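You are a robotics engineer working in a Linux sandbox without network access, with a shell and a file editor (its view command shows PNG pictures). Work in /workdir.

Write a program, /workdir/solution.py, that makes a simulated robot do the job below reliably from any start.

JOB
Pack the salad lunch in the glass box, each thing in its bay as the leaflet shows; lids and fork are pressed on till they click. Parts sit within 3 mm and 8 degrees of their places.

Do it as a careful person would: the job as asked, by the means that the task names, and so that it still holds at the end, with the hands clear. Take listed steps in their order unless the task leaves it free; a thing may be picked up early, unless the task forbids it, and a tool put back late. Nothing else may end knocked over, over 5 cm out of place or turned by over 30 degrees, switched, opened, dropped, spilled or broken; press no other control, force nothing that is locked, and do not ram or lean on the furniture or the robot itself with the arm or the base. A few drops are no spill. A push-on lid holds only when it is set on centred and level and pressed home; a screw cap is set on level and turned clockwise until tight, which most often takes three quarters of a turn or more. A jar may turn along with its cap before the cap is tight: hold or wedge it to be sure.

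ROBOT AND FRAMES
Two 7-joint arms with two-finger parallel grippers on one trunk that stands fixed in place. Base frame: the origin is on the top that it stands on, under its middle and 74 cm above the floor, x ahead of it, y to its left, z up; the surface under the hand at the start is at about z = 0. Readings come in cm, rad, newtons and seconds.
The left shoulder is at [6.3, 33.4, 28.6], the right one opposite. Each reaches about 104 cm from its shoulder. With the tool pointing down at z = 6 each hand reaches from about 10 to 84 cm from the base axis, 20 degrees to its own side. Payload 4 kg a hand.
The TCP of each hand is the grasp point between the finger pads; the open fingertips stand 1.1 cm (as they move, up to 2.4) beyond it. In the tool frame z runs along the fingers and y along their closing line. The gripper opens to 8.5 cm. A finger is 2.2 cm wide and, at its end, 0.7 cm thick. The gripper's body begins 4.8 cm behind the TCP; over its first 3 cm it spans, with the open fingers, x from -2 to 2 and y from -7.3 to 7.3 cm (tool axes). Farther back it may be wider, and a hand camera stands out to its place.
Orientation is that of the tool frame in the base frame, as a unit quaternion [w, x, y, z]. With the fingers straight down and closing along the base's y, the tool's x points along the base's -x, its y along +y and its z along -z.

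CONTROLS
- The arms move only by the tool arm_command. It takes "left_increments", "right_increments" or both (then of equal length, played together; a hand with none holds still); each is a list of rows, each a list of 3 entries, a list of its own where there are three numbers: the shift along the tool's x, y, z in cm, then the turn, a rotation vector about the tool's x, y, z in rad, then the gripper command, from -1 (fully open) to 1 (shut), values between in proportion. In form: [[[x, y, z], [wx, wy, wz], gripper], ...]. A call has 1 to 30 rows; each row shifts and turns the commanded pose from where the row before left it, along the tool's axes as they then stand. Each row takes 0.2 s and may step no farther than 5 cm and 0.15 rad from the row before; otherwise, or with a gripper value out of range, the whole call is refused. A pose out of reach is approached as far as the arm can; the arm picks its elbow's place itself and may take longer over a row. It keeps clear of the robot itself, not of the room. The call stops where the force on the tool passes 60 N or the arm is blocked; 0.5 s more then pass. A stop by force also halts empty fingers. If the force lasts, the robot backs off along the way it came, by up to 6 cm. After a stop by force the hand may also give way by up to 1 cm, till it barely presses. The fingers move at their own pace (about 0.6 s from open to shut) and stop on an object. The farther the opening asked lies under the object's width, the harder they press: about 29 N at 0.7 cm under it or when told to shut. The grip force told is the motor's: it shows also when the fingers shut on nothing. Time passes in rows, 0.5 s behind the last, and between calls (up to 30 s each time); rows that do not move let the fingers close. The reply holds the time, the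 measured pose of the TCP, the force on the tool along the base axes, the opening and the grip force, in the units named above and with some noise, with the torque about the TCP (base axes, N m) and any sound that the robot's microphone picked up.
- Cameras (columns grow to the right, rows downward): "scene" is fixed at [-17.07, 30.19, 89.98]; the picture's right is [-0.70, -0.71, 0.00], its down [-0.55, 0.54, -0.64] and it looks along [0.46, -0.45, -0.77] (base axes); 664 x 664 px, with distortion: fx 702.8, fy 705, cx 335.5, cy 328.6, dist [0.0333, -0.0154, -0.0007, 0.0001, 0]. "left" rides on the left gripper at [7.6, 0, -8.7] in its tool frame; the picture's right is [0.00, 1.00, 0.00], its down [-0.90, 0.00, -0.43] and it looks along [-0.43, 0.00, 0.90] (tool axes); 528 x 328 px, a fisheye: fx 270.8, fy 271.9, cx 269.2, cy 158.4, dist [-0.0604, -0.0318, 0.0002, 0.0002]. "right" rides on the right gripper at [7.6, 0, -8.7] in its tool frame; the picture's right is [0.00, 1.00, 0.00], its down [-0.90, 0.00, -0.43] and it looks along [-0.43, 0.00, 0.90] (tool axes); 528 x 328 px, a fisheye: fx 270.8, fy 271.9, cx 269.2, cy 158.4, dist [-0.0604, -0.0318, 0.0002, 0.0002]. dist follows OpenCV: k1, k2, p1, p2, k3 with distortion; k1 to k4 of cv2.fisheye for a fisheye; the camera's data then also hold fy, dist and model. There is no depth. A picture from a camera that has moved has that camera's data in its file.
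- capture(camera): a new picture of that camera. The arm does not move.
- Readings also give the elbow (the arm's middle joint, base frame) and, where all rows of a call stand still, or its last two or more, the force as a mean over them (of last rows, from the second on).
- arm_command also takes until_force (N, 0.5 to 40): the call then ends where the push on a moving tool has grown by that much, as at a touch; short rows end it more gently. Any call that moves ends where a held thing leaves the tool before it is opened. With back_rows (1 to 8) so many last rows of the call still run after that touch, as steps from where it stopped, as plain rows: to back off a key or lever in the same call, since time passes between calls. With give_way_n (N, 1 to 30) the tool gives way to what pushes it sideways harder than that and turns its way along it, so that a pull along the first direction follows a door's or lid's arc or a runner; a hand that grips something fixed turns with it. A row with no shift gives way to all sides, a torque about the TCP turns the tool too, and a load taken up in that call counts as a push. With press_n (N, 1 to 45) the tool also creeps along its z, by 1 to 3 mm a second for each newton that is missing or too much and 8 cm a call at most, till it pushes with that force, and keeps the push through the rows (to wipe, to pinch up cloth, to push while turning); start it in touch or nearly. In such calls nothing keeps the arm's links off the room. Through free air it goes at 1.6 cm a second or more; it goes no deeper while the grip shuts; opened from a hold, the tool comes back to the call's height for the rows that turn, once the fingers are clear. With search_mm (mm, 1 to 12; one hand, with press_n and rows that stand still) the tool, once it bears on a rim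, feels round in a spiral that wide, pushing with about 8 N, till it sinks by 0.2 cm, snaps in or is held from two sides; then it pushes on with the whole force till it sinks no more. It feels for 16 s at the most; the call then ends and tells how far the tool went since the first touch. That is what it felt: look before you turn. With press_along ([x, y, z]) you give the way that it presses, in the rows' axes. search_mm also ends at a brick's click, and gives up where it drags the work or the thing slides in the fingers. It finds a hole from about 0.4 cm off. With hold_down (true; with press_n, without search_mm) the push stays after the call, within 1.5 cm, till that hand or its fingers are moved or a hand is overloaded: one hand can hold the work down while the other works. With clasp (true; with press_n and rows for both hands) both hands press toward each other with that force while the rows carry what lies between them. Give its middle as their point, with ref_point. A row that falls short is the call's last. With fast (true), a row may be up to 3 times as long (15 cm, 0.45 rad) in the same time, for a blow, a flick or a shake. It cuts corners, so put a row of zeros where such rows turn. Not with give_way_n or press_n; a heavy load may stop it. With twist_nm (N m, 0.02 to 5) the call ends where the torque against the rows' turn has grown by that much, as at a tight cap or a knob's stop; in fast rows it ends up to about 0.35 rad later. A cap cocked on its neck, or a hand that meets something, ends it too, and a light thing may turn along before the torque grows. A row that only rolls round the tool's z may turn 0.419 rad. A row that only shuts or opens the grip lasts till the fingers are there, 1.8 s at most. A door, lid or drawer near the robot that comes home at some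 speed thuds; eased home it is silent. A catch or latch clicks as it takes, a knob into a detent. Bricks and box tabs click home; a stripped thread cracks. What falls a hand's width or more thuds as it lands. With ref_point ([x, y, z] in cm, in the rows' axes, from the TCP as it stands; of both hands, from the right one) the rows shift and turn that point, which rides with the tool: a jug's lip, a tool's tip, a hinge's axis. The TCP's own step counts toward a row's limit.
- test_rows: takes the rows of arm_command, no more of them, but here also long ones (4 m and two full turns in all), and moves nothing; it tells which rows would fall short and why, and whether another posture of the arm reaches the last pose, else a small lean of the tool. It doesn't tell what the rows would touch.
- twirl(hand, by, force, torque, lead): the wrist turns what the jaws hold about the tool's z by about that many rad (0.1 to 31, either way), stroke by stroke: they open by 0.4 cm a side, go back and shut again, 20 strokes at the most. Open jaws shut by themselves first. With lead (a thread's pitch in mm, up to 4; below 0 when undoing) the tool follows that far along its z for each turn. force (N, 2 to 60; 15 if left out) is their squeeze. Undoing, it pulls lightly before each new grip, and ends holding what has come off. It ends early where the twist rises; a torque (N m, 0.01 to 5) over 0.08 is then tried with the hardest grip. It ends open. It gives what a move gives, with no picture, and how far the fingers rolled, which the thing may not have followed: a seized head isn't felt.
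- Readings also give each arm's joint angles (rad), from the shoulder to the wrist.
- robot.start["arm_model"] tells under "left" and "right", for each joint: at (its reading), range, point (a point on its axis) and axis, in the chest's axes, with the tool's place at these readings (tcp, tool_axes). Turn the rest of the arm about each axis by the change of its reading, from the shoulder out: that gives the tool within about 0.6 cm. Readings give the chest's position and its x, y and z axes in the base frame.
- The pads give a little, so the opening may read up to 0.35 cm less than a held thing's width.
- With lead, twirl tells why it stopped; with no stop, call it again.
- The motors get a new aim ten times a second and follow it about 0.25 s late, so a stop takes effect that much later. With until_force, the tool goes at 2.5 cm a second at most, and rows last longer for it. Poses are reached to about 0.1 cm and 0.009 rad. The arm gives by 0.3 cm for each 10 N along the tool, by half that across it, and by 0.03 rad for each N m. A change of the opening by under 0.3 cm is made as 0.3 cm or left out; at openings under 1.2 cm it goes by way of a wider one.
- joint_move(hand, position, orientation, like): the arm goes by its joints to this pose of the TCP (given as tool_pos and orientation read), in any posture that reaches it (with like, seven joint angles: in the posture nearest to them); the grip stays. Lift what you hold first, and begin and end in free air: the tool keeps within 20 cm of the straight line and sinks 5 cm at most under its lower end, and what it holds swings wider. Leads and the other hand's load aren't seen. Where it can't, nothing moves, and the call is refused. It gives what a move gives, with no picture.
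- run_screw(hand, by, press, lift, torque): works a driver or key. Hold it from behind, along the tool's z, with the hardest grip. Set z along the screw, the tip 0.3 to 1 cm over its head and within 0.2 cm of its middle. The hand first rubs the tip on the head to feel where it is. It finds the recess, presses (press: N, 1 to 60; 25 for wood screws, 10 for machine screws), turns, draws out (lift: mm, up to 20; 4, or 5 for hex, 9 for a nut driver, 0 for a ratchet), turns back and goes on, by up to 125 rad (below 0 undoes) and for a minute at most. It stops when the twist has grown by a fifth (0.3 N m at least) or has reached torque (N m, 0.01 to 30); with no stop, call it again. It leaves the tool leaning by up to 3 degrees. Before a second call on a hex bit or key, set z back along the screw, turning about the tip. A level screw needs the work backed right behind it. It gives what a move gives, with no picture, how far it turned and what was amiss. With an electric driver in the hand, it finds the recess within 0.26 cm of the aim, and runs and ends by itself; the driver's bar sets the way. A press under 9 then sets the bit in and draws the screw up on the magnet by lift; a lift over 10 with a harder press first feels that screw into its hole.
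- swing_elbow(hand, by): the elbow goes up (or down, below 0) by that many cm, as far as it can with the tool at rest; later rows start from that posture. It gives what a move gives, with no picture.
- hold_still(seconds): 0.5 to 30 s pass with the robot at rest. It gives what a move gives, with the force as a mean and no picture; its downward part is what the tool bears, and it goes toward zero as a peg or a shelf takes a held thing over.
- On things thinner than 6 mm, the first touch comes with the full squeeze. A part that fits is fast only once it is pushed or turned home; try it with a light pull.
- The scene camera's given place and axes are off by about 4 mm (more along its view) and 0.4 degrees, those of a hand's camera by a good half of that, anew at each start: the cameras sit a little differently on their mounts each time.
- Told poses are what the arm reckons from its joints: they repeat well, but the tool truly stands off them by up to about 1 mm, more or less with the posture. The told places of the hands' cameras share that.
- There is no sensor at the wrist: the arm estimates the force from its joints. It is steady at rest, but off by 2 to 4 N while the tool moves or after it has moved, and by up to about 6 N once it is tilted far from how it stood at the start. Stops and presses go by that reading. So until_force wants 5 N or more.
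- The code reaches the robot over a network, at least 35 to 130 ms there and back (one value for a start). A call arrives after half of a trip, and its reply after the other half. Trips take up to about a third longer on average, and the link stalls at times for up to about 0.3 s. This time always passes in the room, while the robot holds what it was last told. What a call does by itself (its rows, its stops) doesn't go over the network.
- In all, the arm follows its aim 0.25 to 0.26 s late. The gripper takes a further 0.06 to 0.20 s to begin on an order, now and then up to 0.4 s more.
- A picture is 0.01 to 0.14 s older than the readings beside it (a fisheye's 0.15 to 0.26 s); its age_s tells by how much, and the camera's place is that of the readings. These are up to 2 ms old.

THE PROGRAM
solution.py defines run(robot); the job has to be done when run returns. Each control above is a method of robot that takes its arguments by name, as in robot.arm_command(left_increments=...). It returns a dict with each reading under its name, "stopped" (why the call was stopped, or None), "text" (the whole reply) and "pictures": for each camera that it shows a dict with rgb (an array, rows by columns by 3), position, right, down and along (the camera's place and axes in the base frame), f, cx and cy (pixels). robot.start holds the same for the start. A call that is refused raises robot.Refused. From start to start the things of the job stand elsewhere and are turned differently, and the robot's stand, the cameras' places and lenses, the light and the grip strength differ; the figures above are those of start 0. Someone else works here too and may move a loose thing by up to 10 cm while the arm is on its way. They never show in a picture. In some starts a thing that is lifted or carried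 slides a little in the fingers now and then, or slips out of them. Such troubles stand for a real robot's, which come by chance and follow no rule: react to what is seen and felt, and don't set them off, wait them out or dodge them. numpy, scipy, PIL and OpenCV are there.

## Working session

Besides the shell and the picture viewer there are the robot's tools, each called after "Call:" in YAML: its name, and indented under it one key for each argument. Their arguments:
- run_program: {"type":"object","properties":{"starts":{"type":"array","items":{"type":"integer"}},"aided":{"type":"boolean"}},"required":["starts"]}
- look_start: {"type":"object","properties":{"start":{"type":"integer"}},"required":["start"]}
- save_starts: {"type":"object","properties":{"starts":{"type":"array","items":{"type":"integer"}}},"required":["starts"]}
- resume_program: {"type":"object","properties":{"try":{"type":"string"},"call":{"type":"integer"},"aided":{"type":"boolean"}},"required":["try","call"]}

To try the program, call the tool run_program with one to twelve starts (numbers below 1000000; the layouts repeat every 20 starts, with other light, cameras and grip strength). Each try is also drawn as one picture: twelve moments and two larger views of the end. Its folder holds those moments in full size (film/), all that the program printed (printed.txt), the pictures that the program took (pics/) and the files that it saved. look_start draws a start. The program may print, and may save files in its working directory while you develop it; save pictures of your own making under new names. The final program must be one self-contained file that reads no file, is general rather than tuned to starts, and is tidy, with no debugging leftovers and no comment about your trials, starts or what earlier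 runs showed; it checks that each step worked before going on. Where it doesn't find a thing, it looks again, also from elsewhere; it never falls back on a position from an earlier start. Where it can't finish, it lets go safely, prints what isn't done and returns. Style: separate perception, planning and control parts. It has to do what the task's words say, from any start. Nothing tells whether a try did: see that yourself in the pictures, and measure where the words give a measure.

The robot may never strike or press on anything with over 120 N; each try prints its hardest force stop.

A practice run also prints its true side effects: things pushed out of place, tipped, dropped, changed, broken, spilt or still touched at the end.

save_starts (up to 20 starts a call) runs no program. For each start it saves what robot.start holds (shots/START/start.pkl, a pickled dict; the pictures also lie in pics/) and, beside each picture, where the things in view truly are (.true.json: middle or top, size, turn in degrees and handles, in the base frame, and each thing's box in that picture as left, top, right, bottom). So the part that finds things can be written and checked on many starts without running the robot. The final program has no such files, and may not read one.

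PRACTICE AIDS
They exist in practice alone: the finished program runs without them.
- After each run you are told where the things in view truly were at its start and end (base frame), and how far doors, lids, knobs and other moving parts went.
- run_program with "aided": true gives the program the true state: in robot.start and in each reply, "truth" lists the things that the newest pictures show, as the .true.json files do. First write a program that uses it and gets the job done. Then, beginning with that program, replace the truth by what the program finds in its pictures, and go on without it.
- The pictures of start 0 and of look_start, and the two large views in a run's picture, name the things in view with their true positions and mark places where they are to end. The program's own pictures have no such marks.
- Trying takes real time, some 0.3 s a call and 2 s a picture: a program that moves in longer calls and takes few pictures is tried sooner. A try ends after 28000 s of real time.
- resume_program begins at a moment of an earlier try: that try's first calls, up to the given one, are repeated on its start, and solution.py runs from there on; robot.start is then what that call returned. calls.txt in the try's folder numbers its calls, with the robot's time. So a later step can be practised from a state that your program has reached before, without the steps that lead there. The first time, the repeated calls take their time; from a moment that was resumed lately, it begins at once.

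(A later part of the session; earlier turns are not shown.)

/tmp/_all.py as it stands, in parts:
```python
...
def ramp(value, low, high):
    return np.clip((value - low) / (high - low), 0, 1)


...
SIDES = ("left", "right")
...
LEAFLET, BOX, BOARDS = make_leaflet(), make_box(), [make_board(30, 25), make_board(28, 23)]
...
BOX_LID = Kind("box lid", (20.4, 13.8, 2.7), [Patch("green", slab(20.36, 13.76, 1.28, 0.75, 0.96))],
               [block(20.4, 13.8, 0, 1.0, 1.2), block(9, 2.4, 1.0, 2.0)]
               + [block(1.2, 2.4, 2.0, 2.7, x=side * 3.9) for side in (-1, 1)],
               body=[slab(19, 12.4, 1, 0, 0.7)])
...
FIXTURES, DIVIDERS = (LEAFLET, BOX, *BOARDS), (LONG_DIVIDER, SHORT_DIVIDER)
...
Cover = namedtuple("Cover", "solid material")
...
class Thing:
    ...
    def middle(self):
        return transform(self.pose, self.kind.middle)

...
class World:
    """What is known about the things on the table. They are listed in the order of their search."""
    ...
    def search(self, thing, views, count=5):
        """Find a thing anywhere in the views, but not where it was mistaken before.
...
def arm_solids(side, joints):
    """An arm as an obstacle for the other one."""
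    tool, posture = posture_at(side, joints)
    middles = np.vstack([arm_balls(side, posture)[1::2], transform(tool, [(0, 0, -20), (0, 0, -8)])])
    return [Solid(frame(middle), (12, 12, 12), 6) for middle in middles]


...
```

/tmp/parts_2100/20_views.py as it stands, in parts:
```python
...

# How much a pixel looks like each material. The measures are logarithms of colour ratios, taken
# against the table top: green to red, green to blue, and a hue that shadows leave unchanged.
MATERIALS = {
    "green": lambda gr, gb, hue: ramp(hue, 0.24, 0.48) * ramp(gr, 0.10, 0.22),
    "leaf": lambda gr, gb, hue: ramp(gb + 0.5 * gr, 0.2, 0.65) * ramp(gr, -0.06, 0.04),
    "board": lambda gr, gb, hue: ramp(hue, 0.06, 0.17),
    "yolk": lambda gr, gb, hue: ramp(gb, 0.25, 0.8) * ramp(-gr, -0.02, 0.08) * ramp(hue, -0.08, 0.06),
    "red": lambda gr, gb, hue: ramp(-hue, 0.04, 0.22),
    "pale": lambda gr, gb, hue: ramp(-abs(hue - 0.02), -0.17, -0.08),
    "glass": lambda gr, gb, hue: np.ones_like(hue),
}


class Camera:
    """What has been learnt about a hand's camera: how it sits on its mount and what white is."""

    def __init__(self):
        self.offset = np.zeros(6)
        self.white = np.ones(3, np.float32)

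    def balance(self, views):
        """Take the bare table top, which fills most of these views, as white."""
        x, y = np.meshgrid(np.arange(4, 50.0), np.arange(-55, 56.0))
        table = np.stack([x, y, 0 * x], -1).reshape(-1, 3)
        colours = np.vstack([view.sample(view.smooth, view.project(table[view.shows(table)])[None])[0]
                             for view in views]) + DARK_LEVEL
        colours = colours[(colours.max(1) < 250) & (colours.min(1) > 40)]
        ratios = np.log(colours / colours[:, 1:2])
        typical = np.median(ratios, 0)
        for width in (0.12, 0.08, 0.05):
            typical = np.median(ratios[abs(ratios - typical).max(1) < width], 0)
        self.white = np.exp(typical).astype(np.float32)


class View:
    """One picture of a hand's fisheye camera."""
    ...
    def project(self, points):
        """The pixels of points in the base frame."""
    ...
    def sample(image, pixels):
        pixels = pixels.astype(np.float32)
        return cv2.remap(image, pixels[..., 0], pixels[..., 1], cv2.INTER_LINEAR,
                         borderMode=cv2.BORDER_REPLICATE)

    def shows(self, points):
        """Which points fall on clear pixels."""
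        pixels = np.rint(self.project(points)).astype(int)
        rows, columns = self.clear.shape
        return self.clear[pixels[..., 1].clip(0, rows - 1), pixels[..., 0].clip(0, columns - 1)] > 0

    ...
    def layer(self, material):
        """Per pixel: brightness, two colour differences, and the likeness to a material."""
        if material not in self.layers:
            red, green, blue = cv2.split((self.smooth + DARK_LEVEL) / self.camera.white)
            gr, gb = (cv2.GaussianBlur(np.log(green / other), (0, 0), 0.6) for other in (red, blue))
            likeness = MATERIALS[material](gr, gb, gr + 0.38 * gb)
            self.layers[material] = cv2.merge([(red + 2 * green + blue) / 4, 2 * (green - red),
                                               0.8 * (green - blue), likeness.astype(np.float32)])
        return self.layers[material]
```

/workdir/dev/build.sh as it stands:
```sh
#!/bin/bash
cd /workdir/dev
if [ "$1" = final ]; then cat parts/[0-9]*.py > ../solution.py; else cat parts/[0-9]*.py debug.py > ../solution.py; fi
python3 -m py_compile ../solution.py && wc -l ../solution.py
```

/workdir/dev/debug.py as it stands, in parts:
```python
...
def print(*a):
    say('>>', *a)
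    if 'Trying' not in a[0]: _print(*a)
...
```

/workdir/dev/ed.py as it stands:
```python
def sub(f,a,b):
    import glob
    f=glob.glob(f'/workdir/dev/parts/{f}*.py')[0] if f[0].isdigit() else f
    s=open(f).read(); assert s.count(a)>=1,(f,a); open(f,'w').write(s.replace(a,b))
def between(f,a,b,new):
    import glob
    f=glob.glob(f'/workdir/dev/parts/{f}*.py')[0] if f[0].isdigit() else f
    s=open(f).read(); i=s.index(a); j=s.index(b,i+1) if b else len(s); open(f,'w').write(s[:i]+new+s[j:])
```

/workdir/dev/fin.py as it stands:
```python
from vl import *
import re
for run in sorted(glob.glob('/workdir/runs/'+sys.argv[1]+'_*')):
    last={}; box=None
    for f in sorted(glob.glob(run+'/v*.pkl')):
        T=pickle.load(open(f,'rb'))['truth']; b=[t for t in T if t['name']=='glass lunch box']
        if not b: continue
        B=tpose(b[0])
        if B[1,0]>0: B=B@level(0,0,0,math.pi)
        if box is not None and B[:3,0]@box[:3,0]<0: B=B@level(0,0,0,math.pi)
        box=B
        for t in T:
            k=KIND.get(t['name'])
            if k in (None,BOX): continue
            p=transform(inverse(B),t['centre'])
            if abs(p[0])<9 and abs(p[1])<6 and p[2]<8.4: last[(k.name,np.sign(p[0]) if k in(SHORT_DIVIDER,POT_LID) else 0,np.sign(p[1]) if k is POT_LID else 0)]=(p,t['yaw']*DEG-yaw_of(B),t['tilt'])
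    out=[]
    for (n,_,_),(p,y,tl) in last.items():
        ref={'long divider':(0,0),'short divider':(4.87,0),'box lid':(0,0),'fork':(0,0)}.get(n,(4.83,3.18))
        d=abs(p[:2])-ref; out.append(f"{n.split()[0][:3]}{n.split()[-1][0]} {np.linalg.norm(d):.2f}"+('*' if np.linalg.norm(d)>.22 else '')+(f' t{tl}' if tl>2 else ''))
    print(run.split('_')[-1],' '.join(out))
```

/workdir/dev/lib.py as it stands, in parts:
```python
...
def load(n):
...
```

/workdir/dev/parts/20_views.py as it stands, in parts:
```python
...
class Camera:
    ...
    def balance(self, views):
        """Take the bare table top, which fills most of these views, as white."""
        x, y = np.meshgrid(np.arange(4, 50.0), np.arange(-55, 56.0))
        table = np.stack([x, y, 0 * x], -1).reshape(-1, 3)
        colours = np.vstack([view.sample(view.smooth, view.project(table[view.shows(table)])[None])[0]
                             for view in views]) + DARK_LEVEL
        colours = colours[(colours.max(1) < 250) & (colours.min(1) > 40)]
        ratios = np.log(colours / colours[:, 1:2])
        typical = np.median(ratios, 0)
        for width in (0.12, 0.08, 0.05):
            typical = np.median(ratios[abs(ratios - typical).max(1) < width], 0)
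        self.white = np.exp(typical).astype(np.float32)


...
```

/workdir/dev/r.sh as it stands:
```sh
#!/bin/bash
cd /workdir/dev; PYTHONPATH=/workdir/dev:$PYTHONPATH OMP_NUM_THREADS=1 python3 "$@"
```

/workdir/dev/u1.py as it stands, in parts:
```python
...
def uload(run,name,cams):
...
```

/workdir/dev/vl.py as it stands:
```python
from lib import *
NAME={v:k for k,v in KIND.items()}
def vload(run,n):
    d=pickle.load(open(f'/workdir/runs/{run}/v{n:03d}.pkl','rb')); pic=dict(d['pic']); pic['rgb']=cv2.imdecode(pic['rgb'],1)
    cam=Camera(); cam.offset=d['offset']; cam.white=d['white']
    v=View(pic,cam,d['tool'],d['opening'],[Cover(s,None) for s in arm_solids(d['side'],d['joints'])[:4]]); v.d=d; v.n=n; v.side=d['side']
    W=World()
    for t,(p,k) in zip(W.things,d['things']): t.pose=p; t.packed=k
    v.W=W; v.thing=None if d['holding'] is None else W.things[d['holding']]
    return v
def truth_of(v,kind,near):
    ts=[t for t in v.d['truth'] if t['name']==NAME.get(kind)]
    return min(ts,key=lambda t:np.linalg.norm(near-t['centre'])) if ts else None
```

```bash
cd /workdir/dev; cat ed.py; cat > /tmp/e.py <<'EOF'
from ed import *
between('20','# How much a pixel looks like','class Camera:','''# How much a pixel looks like each material. The measures are logarithms of colour ratios, taken
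# against the table top: green to red, green to blue, and a hue that shadows leave unchanged.
# In glare the red is cut off at its top level, so that yellow looks paler and greener than it is.
MATERIALS = {
    "green": lambda gr, gb, hue, glare: ramp(hue, 0.24, 0.48) * ramp(gr, 0.10, 0.22),
    "leaf": lambda gr, gb, hue, glare: ramp(gb + 0.5 * gr, 0.2, 0.65) * ramp(gr, -0.06, 0.04),
    "board": lambda gr, gb, hue, glare: ramp(hue, 0.06, 0.17),
    "yolk": lambda gr, gb, hue, glare: (ramp(gb + 0.2 * glare, 0.25, 0.8) * ramp(0.3 * glare - gr, -0.02, 0.08)
                                        * ramp(hue, -0.08, 0.06)),
    "red": lambda gr, gb, hue, glare: ramp(-hue, 0.04, 0.22),
    "pale": lambda gr, gb, hue, glare: ramp(-abs(hue - 0.02), -0.17, -0.08),
    "glass": lambda gr, gb, hue, glare: np.ones_like(hue),
}


''')
sub('20','(gr, gb, gr + 0.38 * gb)','(gr, gb, gr + 0.38 * gb, ramp(self.smooth[..., 0], 235, 252))')
EOF
python3 - < /tmp/e.py; sed -n 1,28p parts/20_views.py
cat > u5.py <<'EOF'
from vl import *
from multiprocessing import Pool
def bright(run,n,cams,gain,veil):
    d=pickle.load(open(f'/workdir/runs/{run}/v{n:03d}.pkl','rb')); pic=dict(d['pic']); im=cv2.imdecode(pic['rgb'],1).astype(np.float32)
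    pic['rgb']=np.clip(im*gain[d['side']]+veil,0,255).astype(np.uint8)
    v=View(pic,cams[d['side']],d['tool'],d['opening'],[Cover(s,None) for s in arm_solids(d['side'],d['joints'])[:4]]); v.d=d; v.side=d['side']; v.n=n
    return v
def level_of(vs):
    x,y=np.meshgrid(np.arange(15,50.),np.arange(-45,45.)); P=np.stack([x,y,0*x],-1).reshape(-1,3)
    c=np.vstack([v.sample(v.smooth,v.project(P[v.shows(P)])[None])[0] for v in vs]); return np.median(c[(c[:,0]>=.95*c[:,1])&(c[:,2]>.55*c[:,1])&(c[:,1]>40),1])
def setup(run,target):
    cams={s:Camera() for s in SIDES}; one=dict.fromkeys(SIDES,1.)
    vs=[bright(run,n,cams,one,0) for n in range(1,7)]
    g={s:(target-8)/level_of([v for v in vs if v.side==s]) if target else 1 for s in SIDES}
    vs=[bright(run,n,cams,g,8*bool(target)) for n in range(1,17)]
    for s in SIDES:
        cams[s].balance([v for v in vs[:6] if v.side==s]); cams[s].offset=bright(run,max(v.n for v in vs if v.side==s),{s:Camera()},one,0).d['offset']
    late={}
    for n in range(17,60):
        d=pickle.load(open(f'/workdir/runs/{run}/v{n:03d}.pkl','rb')); late.setdefault(d['side'],(d['offset'],d['white']))
    for s in late: cams[s].offset=late[s][0]
    T={}
    for v in vs[::-1]:
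        for nm in {t['name'] for t in v.d['truth']}:
            ts=[t for t in v.d['truth'] if t['name']==nm]
            if len(ts)>len(T.get(nm,[])): T[nm]=ts
    return vs,cams,T,g,late
def test(a):
    run,target=a; vs,cams,T,g,late=setup(run,target); W=World(); out=[]
    for t in W.things:
        ok=W.search(t,vs[:6] if t.kind in (LEAFLET,BOX_LID,BOX) else vs)
        ts=T.get(NAME.get(t.kind),[]) if t.kind not in (LEAFLET,*BOARDS) else T['lunch leaflet' if t.kind is LEAFLET else 'prep board']
        if not ok: out.append(t.kind.name+' MISSING')
        elif (e:=min(math.dist(t.middle[:2],x['centre'][:2]) for x in ts))>(1.5 if t.kind in FIXTURES else 0.8): out.append(f'{t.kind.name} {e:.1f}')
    return f"{run} {target} dwhite {max(abs(np.log(cams[s].white/late[s][1])).max() for s in late):.2f} {out}"
if __name__=='__main__':
    from u1 import uload
    cams={s:Camera() for s in SIDES}; print('142 level',level_of([uload('048_start142',n,cams) for n in '023_left 026_left 030_left'.split()]))
    runs=sorted(r.split('/')[-1] for r in glob.glob('/workdir/runs/045_*'))[:int(sys.argv[1])]
    with Pool(2) as p:
        for r in p.imap(test,[(r,int(t)) for t in sys.argv[2:] for r in runs]): print(r,flush=True)
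EOF
time ./r.sh u5.py 10 205 230
```

```text
def sub(f,a,b):
    import glob
    f=glob.glob(f'/workdir/dev/parts/{f}*.py')[0] if f[0].isdigit() else f
    s=open(f).read(); assert s.count(a)>=1,(f,a); open(f,'w').write(s.replace(a,b))
def between(f,a,b,new):
    import glob
    f=glob.glob(f'/workdir/dev/parts/{f}*.py')[0] if f[0].isdigit() else f
    s=open(f).read(); i=s.index(a); j=s.index(b,i+1) if b else len(s); open(f,'w').write(s[:i]+new+s[j:])


# =============================================================================================
# Perception: pictures and colours
# =============================================================================================

DARK_LEVEL = 5

# How much a pixel looks like each material. The measures are logarithms of colour ratios, taken
# against the table top: green to red, green to blue, and a hue that shadows leave unchanged.
# In glare the red is cut off at its top level, so that yellow looks paler and greener than it is.
MATERIALS = {
    "green": lambda gr, gb, hue, glare: ramp(hue, 0.24, 0.48) * ramp(gr, 0.10, 0.22),
    "leaf": lambda gr, gb, hue, glare: ramp(gb + 0.5 * gr, 0.2, 0.65) * ramp(gr, -0.06, 0.04),
    "board": lambda gr, gb, hue, glare: ramp(hue, 0.06, 0.17),
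    "yolk": lambda gr, gb, hue, glare: (ramp(gb + 0.2 * glare, 0.25, 0.8) * ramp(0.3 * glare - gr, -0.02, 0.08)
                                        * ramp(hue, -0.08, 0.06)),
    "red": lambda gr, gb, hue, glare: ramp(-hue, 0.04, 0.22),
    "pale": lambda gr, gb, hue, glare: ramp(-abs(hue - 0.02), -0.17, -0.08),
    "glass": lambda gr, gb, hue, glare: np.ones_like(hue),
}


class Camera:
    """What has been learnt about a hand's camera: how it sits on its mount and what white is."""

    def __init__(self):
        self.offset = np.zeros(6)
142 level 207.80714
045_start100 205 dwhite 0.01 ['leaflet 2.3', 'short divider MISSING']
045_start101 205 dwhite 0.01 ['leaflet 2.3']
045_start102 205 dwhite 0.02 ['leaflet 2.3']
045_start103 205 dwhite 0.02 ['leaflet 2.4']
045_start104 205 dwhite 0.19 ['leaflet 2.3', 'glass box MISSING', 'dressing pot MISSING']
045_start105 205 dwhite 0.01 ['leaflet 2.3']
045_start106 205 dwhite 0.00 ['leaflet 2.3']
045_start107 205 dwhite 0.03 ['leaflet 2.4', 'short divider MISSING']
045_start108 205 dwhite 0.02 ['leaflet MISSING']
045_start109 205 dwhite 0.02 ['leaflet 2.3', 'short divider 12.6']
045_start100 230 dwhite 0.18 ['leaflet 2.3', 'glass box MISSING', 'board MISSING', 'dressing pot MISSING']
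045_start101 230 dwhite 0.02 ['leaflet 2.3']
045_start102 230 dwhite 0.04 ['leaflet 2.3']
045_start103 230 dwhite 0.19 ['leaflet 2.4', 'glass box MISSING', 'board MISSING', 'egg MISSING']
045_start104 230 dwhite 0.19 ['leaflet 2.4', 'glass box MISSING', 'board MISSING']
045_start105 230 dwhite 0.20 ['leaflet 2.3', 'glass box MISSING', 'short divider MISSING']
045_start106 230 dwhite 0.07 ['leaflet 2.3', 'glass box MISSING', 'board MISSING', 'dressing pot 54.3']
045_start107 230 dwhite 0.19 ['leaflet 2.4', 'glass box MISSING', 'board MISSING', 'board MISSING', 'long divider MISSING', 'short divider MISSING', 'short divider MISSING', 'fork MISSING', 'egg MISSING', 'dressing pot MISSING']
045_start108 230 dwhite 0.03 ['leaflet MISSING']
045_start109 230 dwhite 0.19 ['leaflet 2.3', 'glass box MISSING', 'board MISSING']
real	5m8.847s
user	9m33.398s
sys	0m2.767s
```

```bash
cd /workdir/dev; cat > /tmp/e.py <<'EOF'
from ed import *
sub('20','''        """Take the bare table top, which fills most of these views, as white."""''','''        """Take the bare table top as white: of all that is not in glare, it is the warmest large part."""''')
sub('20','''        typical = np.median(ratios, 0)
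        for width in (0.12, 0.08, 0.05):''','''        typical = np.median(ratios[ratios[:, 0] > np.percentile(ratios[:, 0], 80)], 0)
        for width in (0.12, 0.1, 0.08, 0.05):''')
sub('20','ramp(hue, 0.06, 0.17),','ramp(hue, 0.06, 0.17) * (1 - glare),')
sub('20','ramp(-abs(hue - 0.02), -0.17, -0.08),','ramp(0.1 * glare - abs(hue - 0.02), -0.17, -0.08),')
sub('u5.py',"(1.5 if t.kind in FIXTURES else 0.8)","(3.5 if t.kind is LEAFLET else 1.5 if t.kind in FIXTURES else 0.8)")
EOF
python3 - < /tmp/e.py
cat > u6.py <<'EOF'
from u5 import *
def f(run):
    d={}
    for n in range(1,7):
        x=pickle.load(open(f'/workdir/runs/{run}/v{n:03d}.pkl','rb'))
    late={}
    for n in range(7,17):
        x=pickle.load(open(f'/workdir/runs/{run}/v{n:03d}.pkl','rb')); late[x['side']]=x['white']
    one=dict.fromkeys(SIDES,1.); out=[]
    cams={s:Camera() for s in SIDES}; vs=[bright(run,n,cams,one,0) for n in range(1,7)]
    lv={s:level_of([v for v in vs if v.side==s]) for s in SIDES}
    for target in (0,205,220,235):
        g={s:(target-8)/lv[s] if target else 1 for s in SIDES}
        vs=[bright(run,n,cams,g,8*bool(target)) for n in range(1,7)]
        for s in SIDES: cams[s].balance([v for v in vs if v.side==s])
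        out.append(max(abs(np.log(cams[s].white/late[s])).max() for s in late))
    return out
runs=sorted(r.split('/')[-1] for p in ('041','042','045','036','034') for r in glob.glob(f'/workdir/runs/{p}_*') if os.path.exists(r+'/v017.pkl'))
with Pool(2) as p: A=np.array(p.map(f,runs))
print(len(A)); print('median',np.median(A,0)); 
for k in range(4): print(k,[(runs[i][-3:],round(float(A[i,k]),3)) for i in np.argsort(-A[:,k])[:7]])
EOF
time ./r.sh u6.py
```

```text
58
median [0.    0.014 0.023 0.028]
0 [('t72', 0.0), ('t87', 0.0), ('105', 0.0), ('t94', 0.0), ('t75', 0.0), ('107', 0.0), ('t77', 0.0)]
1 [('t87', 0.036), ('t95', 0.03), ('t69', 0.029), ('t77', 0.028), ('107', 0.027), ('t47', 0.026), ('117', 0.025)]
2 [('103', 0.051), ('t95', 0.05), ('t77', 0.049), ('t87', 0.046), ('t82', 0.044), ('t99', 0.043), ('t72', 0.041)]
3 [('103', 0.064), ('t72', 0.056), ('t77', 0.054), ('t87', 0.052), ('t82', 0.051), ('t95', 0.05), ('t99', 0.048)]
real	0m8.539s
user	0m13.775s
sys	0m0.998s
```

```bash
cd /workdir/dev; time ./r.sh u5.py 10 0 225
```

```text
142 level 207.80714
045_start100 0 dwhite 0.00 []
045_start101 0 dwhite 0.00 []
045_start102 0 dwhite 0.00 []
045_start103 0 dwhite 0.00 ['long divider 1.1']
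045_start104 0 dwhite 0.00 []
045_start105 0 dwhite 0.00 []
045_start106 0 dwhite 0.00 []
045_start107 0 dwhite 0.00 ['short divider MISSING']
045_start108 0 dwhite 0.00 ['leaflet MISSING']
045_start109 0 dwhite 0.00 []
045_start100 225 dwhite 0.02 ['short divider MISSING']
045_start101 225 dwhite 0.02 []
045_start102 225 dwhite 0.04 []
045_start103 225 dwhite 0.06 ['fork MISSING']
045_start104 225 dwhite 0.02 ['board MISSING', 'fork MISSING']
045_start105 225 dwhite 0.03 []
045_start106 225 dwhite 0.01 ['fork MISSING']
045_start107 225 dwhite 0.03 ['short divider MISSING']
045_start108 225 dwhite 0.03 ['leaflet MISSING']
045_start109 225 dwhite 0.02 []
real	4m14.264s
user	8m12.735s
sys	0m2.832s
```

```bash
cd /workdir/dev; cat > /tmp/e.py <<'EOF'
from ed import *
sub('20','glare: ramp(-hue, 0.04, 0.22),','glare: ramp(-hue - 0.6 * glare * gr, 0.04, 0.22),')
sub('20','# In glare the red is cut off at its top level, so that yellow looks paler and greener than it is.','# In glare the red is cut off at its top level, so that things look paler and greener than they are.')
EOF
python3 - < /tmp/e.py; cat > u7.py <<'EOF'
from u5 import *
with Pool(2) as p:
    for r in p.imap(test,[(f'045_start{s}',225) for s in (103,104,106,102)]): print(r,flush=True)
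EOF
./r.sh u7.py; ./build.sh
```

```text
045_start103 225 dwhite 0.06 []
045_start104 225 dwhite 0.02 ['board MISSING', 'fork MISSING']
045_start106 225 dwhite 0.01 []
045_start102 225 dwhite 0.04 []
2385 ../solution.py
```

Call:
run_program:
  starts: [142,1046,1049,1083,1097,1059,1075,1028,1055,1065,1041,1012]
  aided: true

```text
start 142: the program ran to its end; ended at 978 s after 484 calls; force stops 0; side effects: none; picture: runs/055_start142/film.png
truly, at the start (base frame, cm): glass lunch box middle [28.9, 10.5, 3.2], turned -90.0 degrees; long divider middle [33.9, 49.1, 3.6], turned 2.0 degrees; short divider middle [34.1, 43.8, 3.6], turned 2.0 degrees; short divider middle [34.4, 38.5, 3.6], turned 2.0 degrees; lettuce chunk middle [39.4, 27.3, 3.1], turned 83.0 degrees; boiled egg half middle [29.1, 25.9, 2.3], turned -133.0 degrees; dressing pot middle [37.0, -3.7, 2.9], turned 81.0 degrees; bacon pot middle [26.9, -9.2, 2.9], turned -116.0 degrees; pot lid middle [8.4, -16.3, 0.6], turned 154.0 degrees; pot lid middle [28.9, -18.9, 1.8], turned -164.0 degrees; lunch box lid middle [42.9, -26.1, 2.4], turned 92.0 degrees; travel fork middle [23.8, 43.0, 1.7], turned -86.0 degrees; prep board middle [32.9, -18.0, 0.6], turned -93.0 degrees; lunch leaflet middle [59.0, 13.9, 13.3], turned -93.0 degrees; prep board middle [32.4, 38.5, 1.1], turned -88.0 degrees
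truly, at the end (base frame, cm): glass lunch box middle [28.9, 10.5, 3.2], turned -90.0 degrees; lunch box lid middle [28.9, 10.5, 7.1], turned -90.0 degrees; travel fork middle [28.9, 10.5, 8.2], turned -90.0 degrees; prep board middle [32.4, 38.5, 1.1], turned -88.0 degrees
The lunch is packed.

start 1046: the program ran to its end; ended at 1086 s after 526 calls; force stops 0; side effects: none; picture: runs/055_start1046/film.png
truly, at the start (base frame, cm): glass lunch box middle [27.1, -0.2, 3.2], turned -93.0 degrees; long divider middle [36.8, 39.5, 3.6], turned -5.0 degrees; short divider middle [36.3, 34.2, 3.6], turned -5.0 degrees; short divider middle [35.9, 28.9, 3.6], turned -5.0 degrees; lettuce chunk middle [42.8, 12.8, 2.7], turned -173.0 degrees; boiled egg half middle [38.8, 21.9, 2.3], turned -103.0 degrees; dressing pot middle [23.1, -16.0, 2.9], turned -90.0 degrees; bacon pot middle [23.1, -23.5, 2.9], turned -90.0 degrees; pot lid middle [18.8, -30.7, 1.5], turned -59.0 degrees; pot lid middle [23.1, -39.6, 1.8], turned -90.0 degrees; lunch box lid middle [36.7, -28.0, 2.6], turned -90.0 degrees; travel fork middle [25.9, 34.8, 1.7], turned -93.0 degrees; lunch leaflet middle [58.8, -3.1, 13.3], turned -90.0 degrees; prep board middle [31.9, -28.0, 0.6], turned -90.0 degrees; prep board middle [33.9, 29.2, 1.1], turned -95.0 degrees
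truly, at the end (base frame, cm): glass lunch box middle [27.1, -0.2, 3.2], turned -93.0 degrees; long divider middle [27.1, -0.2, 3.1], turned 177.0 degrees; bacon pot middle [23.6, -4.9, 2.4], turned -107.0 degrees; pot lid middle [23.6, -4.9, 3.9], turned 169.0 degrees; lunch box lid middle [27.1, -0.2, 7.1], turned -93.0 degrees; travel fork middle [27.1, -0.2, 8.2], turned -94.0 degrees
The lunch is packed.

start 1049: the program ran to its end; ended at 1334 s after 633 calls; force stops 0; side effects: none; picture: runs/055_start1049/film.png
truly, at the start (base frame, cm): glass lunch box middle [29.4, -8.2, 3.2], turned -171.0 degrees; long divider middle [34.4, 28.8, 3.6], turned -2.0 degrees; short divider middle [34.2, 23.5, 3.6], turned -2.0 degrees; short divider middle [34.1, 18.2, 3.6], turned -2.0 degrees; lettuce chunk middle [44.8, 13.3, 2.7], turned -84.0 degrees; boiled egg half middle [23.1, 7.2, 2.3], turned 73.0 degrees; dressing pot middle [23.6, -21.6, 2.4], turned 123.0 degrees; bacon pot middle [23.1, -33.5, 2.9], turned -90.0 degrees; pot lid middle [19.0, -42.2, 1.6], turned 82.0 degrees; pot lid middle [23.1, -49.6, 1.8], turned -90.0 degrees; lunch box lid middle [39.9, -46.4, 2.6], turned -125.0 degrees; travel fork middle [23.8, 23.5, 1.7], turned -90.0 degrees; prep board middle [31.9, -38.0, 0.6], turned -90.0 degrees; lunch leaflet middle [59.4, -2.1, 13.3], turned -91.0 degrees; prep board middle [32.1, 18.4, 1.1], turned -92.0 degrees
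truly, at the end (base frame, cm): glass lunch box middle [29.3, -8.2, 3.2], turned -171.0 degrees; long divider middle [29.3, -8.2, 3.1], turned -80.0 degrees; boiled egg half middle [33.5, -4.1, 1.8], turned -171.0 degrees; dressing pot middle [25.1, -12.2, 2.4], turned 122.0 degrees; bacon pot middle [24.0, -5.8, 2.4], turned 109.0 degrees; pot lid middle [25.1, -12.2, 3.9], turned 137.0 degrees; pot lid middle [24.0, -5.8, 3.9], turned -147.0 degrees; lunch box lid middle [29.3, -8.2, 7.1], turned -170.0 degrees; travel fork middle [29.3, -8.2, 8.2], turned -170.0 degrees; prep board middle [31.9, -38.0, 0.6], turned -90.0 degrees
The lunch is packed.

start 1083: the program ran to its end; ended at 1043 s after 505 calls; force stops 0; side effects: none; picture: runs/055_start1083/film.png
truly, at the start (base frame, cm): glass lunch box middle [28.4, 4.7, 3.2], turned -162.0 degrees; long divider middle [30.6, 46.3, 3.6], turned -8.0 degrees; short divider middle [29.9, 41.0, 3.6], turned -8.0 degrees; short divider middle [29.2, 35.7, 3.6], turned -8.0 degrees; lettuce chunk middle [37.0, 26.6, 3.1], turned -44.0 degrees; boiled egg half middle [22.8, 23.4, 2.3], turned -3.0 degrees; dressing pot middle [18.1, -11.0, 2.9], turned -90.0 degrees; bacon pot middle [20.0, -26.6, 2.9], turned -1.0 degrees; pot lid middle [8.1, -23.4, 0.6], turned -155.0 degrees; pot lid middle [18.1, -34.6, 1.8], turned -90.0 degrees; lunch box lid middle [31.7, -23.0, 2.6], turned -90.0 degrees; travel fork middle [19.6, 42.0, 1.7], turned -95.0 degrees; lunch leaflet middle [54.4, 4.9, 13.3], turned -90.0 degrees; prep board middle [26.9, -23.0, 0.6], turned -90.0 degrees; prep board middle [27.3, 36.1, 1.1], turned -98.0 degrees
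truly, at the end (base frame, cm): glass lunch box middle [28.4, 4.7, 3.2], turned -162.0 degrees; short divider middle [23.8, 3.3, 3.1], turned 18.0 degrees; bacon pot middle [22.8, 6.2, 2.4], turned -34.0 degrees; pot lid middle [22.8, 6.2, 3.9], turned 148.0 degrees; lunch box lid middle [28.4, 4.7, 7.1], turned 18.0 degrees; travel fork middle [28.4, 4.7, 8.2], turned -162.0 degrees; prep board middle [27.3, 36.2, 1.1], turned -98.0 degrees
The lunch is packed.

start 1097: the program ran to its end; ended at 1276 s after 623 calls; force stops 0; side effects: none; picture: runs/055_start1097/film.png
truly, at the start (base frame, cm): glass lunch box middle [27.7, 9.9, 3.2], turned -86.0 degrees; long divider middle [36.7, 49.2, 3.6], turned -10.0 degrees; short divider middle [35.7, 44.0, 3.6], turned -10.0 degrees; short divider middle [34.8, 38.8, 3.6], turned -10.0 degrees; lettuce chunk middle [44.9, 34.6, 2.8], turned -1.0 degrees; boiled egg half middle [31.3, 27.3, 2.3], turned 38.0 degrees; dressing pot middle [22.6, -5.0, 2.9], turned 115.0 degrees; bacon pot middle [43.2, -8.6, 2.9], turned 131.0 degrees; pot lid middle [19.6, -17.1, 1.8], turned -50.0 degrees; pot lid middle [23.1, -29.6, 1.8], turned -90.0 degrees; lunch box lid middle [40.4, -24.9, 2.5], turned 100.0 degrees; travel fork middle [25.4, 45.4, 1.7], turned -98.0 degrees; prep board middle [31.9, -18.0, 0.6], turned -90.0 degrees; lunch leaflet middle [58.9, 9.7, 13.3], turned -92.0 degrees; prep board middle [32.8, 39.2, 1.1], turned -100.0 degrees
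truly, at the end (base frame, cm): glass lunch box middle [27.7, 9.9, 3.2], turned -86.0 degrees; lunch box lid middle [27.7, 9.9, 7.1], turned 94.0 degrees; travel fork middle [27.7, 9.9, 8.2], turned -86.0 degrees; prep board middle [32.8, 39.2, 1.1], turned -100.0 degrees
The lunch is packed.

start 1059: the program ran to its end; ended at 1037 s after 518 calls; force stops 0; side effects: none; picture: runs/055_start1059/film.png
truly, at the start (base frame, cm): glass lunch box middle [26.8, 2.2, 3.2], turned 180.0 degrees; long divider middle [33.9, 43.5, 3.6], turned 0.0 degrees; short divider middle [33.9, 38.2, 3.6], turned 0.0 degrees; short divider middle [33.9, 32.9, 3.6], turned 0.0 degrees; lettuce chunk middle [37.8, 20.8, 3.1], turned 125.0 degrees; boiled egg half middle [29.0, 17.1, 1.3], turned 10.0 degrees; dressing pot middle [23.1, -11.0, 2.9], turned -90.0 degrees; bacon pot middle [24.7, -18.2, 2.9], turned -14.0 degrees; pot lid middle [20.7, -26.6, 1.8], turned -90.0 degrees; pot lid middle [23.1, -34.6, 1.8], turned -90.0 degrees; lunch box lid middle [42.8, -30.8, 2.5], turned -54.0 degrees; travel fork middle [23.3, 43.7, 1.7], turned -106.0 degrees; lunch leaflet middle [58.0, 16.8, 13.3], turned -88.0 degrees; prep board middle [31.9, -23.0, 0.6], turned -90.0 degrees; prep board middle [31.9, 33.0, 1.1], turned -90.0 degrees
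truly, at the end (base frame, cm): glass lunch box middle [26.8, 2.2, 3.2], turned 179.0 degrees; short divider middle [21.9, 2.3, 3.1], turned 0.0 degrees; boiled egg half middle [22.0, -1.0, 1.8], turned -1.0 degrees; bacon pot middle [31.6, -1.0, 2.4], turned 90.0 degrees; pot lid middle [31.6, -1.0, 3.9], turned 146.0 degrees; lunch box lid middle [26.8, 2.2, 7.1], turned 179.0 degrees; travel fork middle [26.8, 2.2, 8.2], turned 0.0 degrees; prep board middle [31.9, 33.0, 1.1], turned -90.0 degrees
The lunch is packed.

start 1075: the program ran to its end; ended at 1075 s after 515 calls; force stops 0; side effects: none; picture: runs/055_start1075/film.png
truly, at the start (base frame, cm): glass lunch box middle [29.0, 11.1, 3.2], turned -98.0 degrees; long divider middle [34.4, 49.4, 3.6], turned -3.0 degrees; short divider middle [34.1, 44.1, 3.6], turned -3.0 degrees; short divider middle [33.8, 38.8, 3.6], turned -3.0 degrees; lettuce chunk middle [30.3, 28.6, 3.1], turned -114.0 degrees; boiled egg half middle [22.8, 31.7, 2.3], turned -105.0 degrees; dressing pot middle [23.1, -6.0, 2.9], turned -90.0 degrees; bacon pot middle [23.1, -13.5, 2.9], turned -90.0 degrees; pot lid middle [15.3, -21.8, 0.6], turned -124.0 degrees; pot lid middle [25.0, -29.7, 1.8], turned -135.0 degrees; lunch box lid middle [36.7, -18.0, 2.6], turned -90.0 degrees; travel fork middle [23.7, 44.3, 1.7], turned -91.0 degrees; lunch leaflet middle [57.7, 17.6, 13.3], turned -85.0 degrees; prep board middle [31.9, -18.0, 0.6], turned -90.0 degrees; prep board middle [31.8, 39.0, 1.1], turned -93.0 degrees
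truly, at the end (base frame, cm): glass lunch box middle [29.0, 11.1, 3.2], turned -98.0 degrees; bacon pot middle [25.1, 6.6, 2.4], turned -109.0 degrees; pot lid middle [25.1, 6.6, 3.9], turned 34.0 degrees; lunch box lid middle [29.0, 11.1, 7.1], turned -98.0 degrees; travel fork middle [29.0, 11.1, 8.2], turned -98.0 degrees; prep board middle [31.8, 39.0, 1.1], turned -93.0 degrees
The lunch is packed.

start 1028: the program ran to its end; ended at 1009 s after 505 calls; force stops 0; side effects: none; picture: runs/055_start1028/film.png
truly, at the start (base frame, cm): glass lunch box middle [23.4, 13.3, 3.2], turned -10.0 degrees; long divider middle [33.9, 48.5, 3.6], turned 0.0 degrees; short divider middle [33.9, 43.2, 3.6], turned 0.0 degrees; short divider middle [33.9, 37.9, 3.6], turned 0.0 degrees; lettuce chunk middle [44.5, 34.1, 2.8], turned -20.0 degrees; boiled egg half middle [29.7, 30.2, 2.3], turned 86.0 degrees; dressing pot middle [42.7, -1.3, 2.3], turned -23.0 degrees; bacon pot middle [31.9, -8.2, 2.9], turned 160.0 degrees; pot lid middle [23.3, -18.3, 1.8], turned -97.0 degrees; pot lid middle [22.7, -28.9, 1.8], turned -93.0 degrees; lunch box lid middle [42.4, -21.6, 2.6], turned -180.0 degrees; travel fork middle [23.5, 42.8, 1.7], turned -88.0 degrees; prep board middle [31.9, 38.0, 1.1], turned -90.0 degrees; prep board middle [32.1, -17.8, 0.6], turned -93.0 degrees; lunch leaflet middle [58.5, 8.3, 13.3], turned -89.0 degrees
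truly, at the end (base frame, cm): glass lunch box middle [23.5, 13.4, 3.2], turned -10.0 degrees; long divider middle [23.5, 13.3, 3.1], turned -100.0 degrees; lettuce chunk middle [19.3, 17.2, 2.6], turned -10.0 degrees; boiled egg half middle [18.1, 10.9, 1.8], turned -9.0 degrees; dressing pot middle [28.8, 15.8, 2.4], turned 129.0 degrees; pot lid middle [28.8, 15.8, 3.9], turned -95.0 degrees; lunch box lid middle [23.5, 13.4, 7.1], turned 170.0 degrees; travel fork middle [23.5, 13.4, 8.2], turned -10.0 degrees; prep board middle [31.9, 38.0, 1.1], turned -90.0 degrees
The lunch is packed.

start 1055: the program ran to its end; ended at 1065 s after 510 calls; force stops 0; side effects: none; picture: runs/055_start1055/film.png
truly, at the start (base frame, cm): glass lunch box middle [29.0, 11.1, 3.2], turned -98.0 degrees; long divider middle [34.4, 49.4, 3.6], turned -3.0 degrees; short divider middle [34.1, 44.1, 3.6], turned -3.0 degrees; short divider middle [33.8, 38.8, 3.6], turned -3.0 degrees; lettuce chunk middle [30.3, 28.6, 3.1], turned -114.0 degrees; boiled egg half middle [22.8, 31.7, 2.3], turned -105.0 degrees; dressing pot middle [23.1, -6.0, 2.9], turned -90.0 degrees; bacon pot middle [23.1, -13.5, 2.9], turned -90.0 degrees; pot lid middle [15.3, -21.8, 0.6], turned -124.0 degrees; pot lid middle [25.0, -29.7, 1.8], turned -135.0 degrees; lunch box lid middle [36.7, -18.0, 2.6], turned -90.0 degrees; travel fork middle [23.7, 44.3, 1.7], turned -91.0 degrees; lunch leaflet middle [57.7, 17.6, 13.3], turned -85.0 degrees; prep board middle [31.9, -18.0, 0.6], turned -90.0 degrees; prep board middle [31.8, 39.0, 1.1], turned -93.0 degrees
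truly, at the end (base frame, cm): glass lunch box middle [29.0, 11.1, 3.2], turned -98.0 degrees; short divider middle [29.6, 15.9, 3.1], turned -98.0 degrees; lettuce chunk middle [32.8, 15.4, 2.6], turned -98.0 degrees; boiled egg half middle [26.4, 16.3, 1.8], turned -98.0 degrees; lunch box lid middle [29.0, 11.1, 7.1], turned -98.0 degrees; travel fork middle [29.0, 11.1, 8.2], turned -98.0 degrees; prep board middle [31.8, 39.0, 1.1], turned -93.0 degrees
The lunch is packed.

start 1065: the program ran to its end; ended at 1280 s after 652 calls; force stops 0; side effects: none; picture: runs/055_start1065/film.png
truly, at the start (base frame, cm): glass lunch box middle [29.5, 5.1, 3.2], turned -180.0 degrees; long divider middle [31.7, 40.6, 3.6], turned -8.0 degrees; short divider middle [30.9, 35.4, 3.6], turned -8.0 degrees; short divider middle [30.2, 30.1, 3.6], turned -8.0 degrees; lettuce chunk middle [26.7, 24.7, 3.1], turned 179.0 degrees; boiled egg half middle [18.7, 21.4, 2.3], turned 98.0 degrees; dressing pot middle [18.1, -11.0, 2.9], turned -90.0 degrees; bacon pot middle [18.1, -18.5, 2.9], turned -90.0 degrees; pot lid middle [18.1, -26.4, 1.8], turned -90.0 degrees; pot lid middle [18.1, -34.6, 1.8], turned -90.0 degrees; lunch box lid middle [34.5, -31.0, 2.6], turned 12.0 degrees; travel fork middle [20.5, 36.5, 1.7], turned -96.0 degrees; lunch leaflet middle [54.0, 2.8, 13.3], turned -89.0 degrees; prep board middle [28.2, 30.5, 1.1], turned -98.0 degrees; prep board middle [26.9, -23.0, 0.6], turned -90.0 degrees
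truly, at the end (base frame, cm): glass lunch box middle [29.5, 5.1, 3.2], turned -180.0 degrees; short divider middle [24.6, 5.0, 3.1], turned 0.0 degrees; boiled egg half middle [34.2, 8.3, 1.8], turned -178.0 degrees; lunch box lid middle [29.5, 5.1, 7.1], turned 180.0 degrees; travel fork middle [29.5, 5.1, 8.2], turned 180.0 degrees; prep board middle [29.8, 39.4, 1.1], turned -95.0 degrees
The lunch is packed.

start 1041: the program ran to its end; ended at 1415 s after 744 calls; force stops 0; side effects: none; picture: runs/055_start1041/film.png
truly, at the start (base frame, cm): glass lunch box middle [28.2, -1.8, 3.2], turned -170.0 degrees; long divider middle [37.0, 38.9, 3.6], turned -8.0 degrees; short divider middle [36.2, 33.7, 3.6], turned -8.0 degrees; short divider middle [35.5, 28.4, 3.6], turned -8.0 degrees; lettuce chunk middle [44.8, 16.7, 2.8], turned -15.0 degrees; boiled egg half middle [23.1, 18.2, 2.3], turned -51.0 degrees; dressing pot middle [23.1, -16.0, 2.9], turned -90.0 degrees; bacon pot middle [23.1, -23.5, 2.9], turned -90.0 degrees; pot lid middle [13.6, -25.0, 0.6], turned 154.0 degrees; pot lid middle [24.2, -31.2, 1.8], turned 83.0 degrees; lunch box lid middle [40.8, -33.8, 2.6], turned 27.0 degrees; travel fork middle [25.9, 34.7, 1.7], turned -96.0 degrees; lunch leaflet middle [60.5, 2.5, 13.3], turned -89.0 degrees; prep board middle [33.5, 28.8, 1.1], turned -98.0 degrees; prep board middle [31.9, -28.0, 0.6], turned -90.0 degrees
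truly, at the end (base frame, cm): glass lunch box middle [28.3, -1.8, 3.2], turned -170.0 degrees; short divider middle [23.4, -2.7, 3.1], turned 9.0 degrees; dressing pot middle [24.1, -5.8, 2.4], turned 15.0 degrees; pot lid middle [24.1, -5.8, 3.9], turned -5.0 degrees; lunch box lid middle [28.3, -1.8, 7.1], turned -170.0 degrees; travel fork middle [28.3, -1.8, 8.2], turned -170.0 degrees
The lunch is packed.

start 1012: the program ran to its end; ended at 1141 s after 552 calls; force stops 0; side effects: none; picture: runs/055_start1012/film.png
truly, at the start (base frame, cm): glass lunch box middle [22.8, 12.9, 3.2], turned -178.0 degrees; long divider middle [34.8, 47.7, 3.6], turned -2.0 degrees; short divider middle [34.6, 42.4, 3.6], turned -2.0 degrees; short divider middle [34.4, 37.1, 3.6], turned -2.0 degrees; lettuce chunk middle [43.0, 25.7, 3.1], turned 42.0 degrees; boiled egg half middle [24.8, 27.1, 2.3], turned -99.0 degrees; dressing pot middle [40.8, -1.3, 2.3], turned -20.0 degrees; bacon pot middle [22.7, -13.6, 2.9], turned -90.0 degrees; pot lid middle [7.6, -21.6, 0.6], turned 157.0 degrees; pot lid middle [22.7, -29.7, 1.8], turned -90.0 degrees; lunch box lid middle [38.1, -19.3, 2.6], turned 88.0 degrees; travel fork middle [24.2, 42.4, 1.7], turned -90.0 degrees; prep board middle [31.5, -18.1, 0.6], turned -90.0 degrees; lunch leaflet middle [60.0, 12.7, 13.3], turned -90.0 degrees; prep board middle [32.4, 37.3, 1.1], turned -92.0 degrees
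truly, at the end (base frame, cm): glass lunch box middle [22.8, 12.9, 3.2], turned -178.0 degrees; long divider middle [22.8, 12.9, 3.1], turned -88.0 degrees; boiled egg half middle [27.5, 16.2, 1.8], turned -179.0 degrees; lunch box lid middle [22.8, 12.9, 7.1], turned -178.0 degrees; travel fork middle [22.8, 12.9, 8.2], turned -178.0 degrees; prep board middle [32.4, 37.3, 1.1], turned -92.0 degrees
The lunch is packed.
```

```bash
cd /workdir/dev; ./r.sh fin.py 055; for s in 142 1046 1049 1083 1097 1059 1075 1028 1055 1065 1041 1012; do echo "== $s"; grep -E ">>|False|None|blocked" ../runs/055_start$s/log.txt | grep -v "lunch is packed" | cut -c1-170 | head -14; done
```

```text
start1012 lond 0.00 shod 0.04 shod 0.07 letl 0.20 egge 0.05 drep 0.19 bacp 0.04 potl 0.19 potl 0.04 boxl 0.00 forf 0.00
start1028 lond 0.10 shod 0.05 shod 0.05 letl 0.17 egge 0.23* drep 0.11 bacp 0.11 potl 0.11 potl 0.11 boxl 0.00 forf 0.00
start1041 lond 0.14 shod 0.11 shod 0.12 letl 0.15 egge 0.07 drep 0.03 bacp 0.11 potl 0.11 potl 0.14 boxl 0.00 forf 0.00
start1046 lond 0.00 shod 0.07 shod 0.06 letl 0.08 egge 0.08 drep 0.11 bacp 0.08 potl 0.11 potl 0.08 boxl 0.00 forf 0.00
start1049 lond 0.00 shod 0.06 shod 0.04 letl 0.09 egge 0.22 drep 0.13 bacp 0.04 potl 0.13 potl 0.04 boxl 0.00 forf 0.00
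start1055 lond 0.10 shod 0.08 shod 0.08 letl 0.05 egge 0.13 drep 0.08 bacp 0.10 potl 0.08 potl 0.10 boxl 0.00 forf 0.00
start1059 lond 0.00 shod 0.03 shod 0.11 letl 0.04 egge 0.13 drep 0.13 bacp 0.04 potl 0.13 potl 0.07 boxl 0.00 forf 0.00
start1065 lond 0.10 shod 0.03 shod 0.10 letl 0.18 egge 0.13 drep 0.07 bacp 0.07 potl 0.07 potl 0.07 boxl 0.00 forf 0.00
start1075 lond 0.00 shod 0.08 shod 0.03 letl 0.13 egge 0.13 drep 0.08 bacp 0.18 potl 0.08 potl 0.18 boxl 0.00 forf 0.00
start1083 lond 0.00 shod 0.03 shod 0.11 letl 0.04 egge 0.08 drep 0.08 bacp 0.04 potl 0.08 potl 0.04 boxl 0.00 forf 0.00
start1097 lond 0.00 shod 0.06 shod 0.08 letl 0.08 egge 0.10 drep 0.14 bacp 0.07 potl 0.14 potl 0.07 boxl 0.00 forf 0.00
start142 lond 0.00 shod 0.20 shod 0.03 letl 0.09 egge 0.15 drep 0.23* bacp 0.19 potl 0.23* potl 0.19 boxl 0.00 forf 0.00
== 142
#345   press None [32.34  5.67  6.73]
#397   press None [25.92  5.54  6.75]
#435   press None [28.89 10.54  9.28]
#473   press None [28.95 11.85 10.54]
== 1046
#387   press None [29.97 -5.34  6.74]
#441   press None [23.66 -5.04  6.71]
#478   press None [27.12 -0.2   9.31]
#515   press None [27.19  1.77 10.48]
== 1049
#395   press None [ 24.95 -12.08   6.67]
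#471   press None [23.95 -5.74  6.65]
#525 >> Trying again, since the arm stopped: stopped (right hand): the held thing left the tool; the commanded pose is now the measured one.
#561   press None [29.42 -8.22  9.31]
#589   grip False 0.0 30.4 last look 107 (0.67, 136) err [-0.12  0.   -0.05] y0 t0/0
#590 >> Trying again, since the fingers missed the fork.
#622   press None [30.18 -8.11 10.38]
== 1083
#363   press None [24.77  0.17  6.68]
#418   press None [22.79  6.3   6.69]
#455   press None [28.39  4.78  9.39]
#494   press None [30.27  5.36 10.45]
== 1097
#23 search leaflet False [4, 5, 6]  
#53 search leaflet False [12, 13, 14]  
#270 >> Trying again, since the egg has moved.
#278 measure egg False [60, 61] (0.07, 92) [31.31 27.26  2.3 ] err [ 3.51 -5.94 -0.  ] y7 t0/0
#278 measure egg False [61] (0.07, 51) [31.31 27.26  2.3 ] err [ 3.51 -5.94 -0.  ] y7 t0/0
#278 >> Trying again, since the egg is not where it was.
#427   press None [31.27  4.92  6.8 ]
#508   press None [24.93  4.69  6.81]
#535 >> Trying again, since the arm stopped: stopped in row 4 (right hand): the held thing left the tool; the commanded pose is now the measured one.
#573   press None [27.68  9.86  9.31]
#612   press None [27.66 11.   10.65]
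== 1059
#325 >> Trying again, since the pot lid has moved.
#336 measure pot lid False [64, 65] (0.0, 104) [ 20.64 -26.55   1.75] err [-5.06  2.45 -0.05] y0 t0/0
#336 measure pot lid False [65] (0.0, 52) [ 20.64 -26.55   1.75] err [-5.06  2.45 -0.05] y0 t0/0
#336 >> Trying again, since the pot lid is not where it was.
#378   press None [31.64  5.4   6.74]
#433   press None [31.64 -0.99  6.71]
#470   press None [26.89  2.26  9.33]
#507   press None [25.79  2.25 10.61]
== 1075
#286 >> Trying again, since the bacon pot has moved.
#294 measure bacon pot False [56, 57] (0.15, 148) [ 23.12 -13.6    2.9 ] err [-3.18  7.3  -0.  ] y-0 t0/0
#294 measure bacon pot False [57] (0.22, 59) [ 23.12 -13.6    2.9 ] err [-3.18  7.3  -0.  ] y-0 t0/0
#294 >> Trying again, since the bacon pot is not where it was.
#375   press None [31.48  5.68  6.69]
#429   press None [25.19  6.51  6.72]
#466   press None [28.97 11.05  9.36]
#476 plan fork None 0.5s
#504   press None [29.18 12.05 10.72]
== 1028
#360   press None [28.83 15.76  6.76]
#414   press None [27.64  9.3   6.72]
#452   press None [23.4  13.36  9.33]
#494   press None [23.17 13.4  10.52]
== 1055
#215 >> Trying again, since the egg has moved.
#226 measure egg False [44, 45] (0.09, 96) [22.79 31.71  2.3 ] err [-8.71 -1.69  0.  ] y-0 t0/0
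#226 measure egg False [45] (0.12, 44) [22.79 31.71  2.3 ] err [-8.71 -1.69  0.  ] y-0 t0/0
#226 >> Trying again, since the egg is not where it was.
#369   press None [31.48  5.73  6.75]
#423   press None [25.11  6.69  6.73]
#460   press None [28.96 11.01  9.35]
#499   press None [29.1  12.13 10.63]
== 1065
#150 >> Trying again, since the arm stopped: stopped in row 4 (left hand): the held thing left the tool; the commanded pose is now the measured one.
#177 >> Trying again, since the arm stopped: stopped in row 7 (left hand): the held thing left the tool; the commanded pose is now the measured one.
#211   follow lettuce False [43, 44] (0.0, 49) err [-2.01 -8.78 -0.  ] y176 t0/0
#241   follow egg False [47, 48] (0.08, 98) err [-2.28 -8.1   0.  ] y-4 t0/0
#282   follow fork False [55, 56] (0.22, 149) err [-1.24 -7.2   0.29] y178 t38/0
#312   follow board False [59, 60] (0.22, 43) 
#312 search board False [59, 60]  
#483   press None [24.53  1.85  6.74]
#537   press None [24.58  8.23  6.75]
#564 >> Trying again, since the arm stopped: stopped in row 3 (right hand): the held thing left the tool; the commanded pose is now the measured one.
#603   press None [29.41  5.2   9.65]
#641   press None [30.74  5.07 10.57]
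== 1041
#129   lower blocked at [ 0.02 -0.02  2.17]
#152   lower blocked at [-0.04  0.04  2.19]
#175   lower blocked at [0.03 0.02 2.21]
#176 >> Trying again, since the short divider does not go into its place.
#181   lower blocked at [0.05 0.03 2.18]
#315 >> Trying again, since the egg has moved.
#323 measure egg False [52, 53] (0.09, 98) [23.17 18.1   2.3 ] err [-5.33 -4.1  -0.  ] y-4 t0/0
#323 measure egg False [53] (0.11, 46) [23.17 18.1   2.3 ] err [-5.33 -4.1  -0.  ] y-4 t0/0
#323 >> Trying again, since the egg is not where it was.
#473   press None [24.07 -5.89  6.75]
#527   press None [22.95  0.55  6.74]
#564   press None [28.29 -1.92  9.32]
#605   press None [30.48 -1.47 10.68]
#638   press None [29.18 -1.7  11.37]
== 1012
#382   press None [18.32  9.67  6.7 ]
#467   press None [17.92 15.99  6.75]
#502   press None [22.78 12.97  9.31]
#512 plan fork None 0.5s
#541   press None [24.25 12.93 10.53]
```

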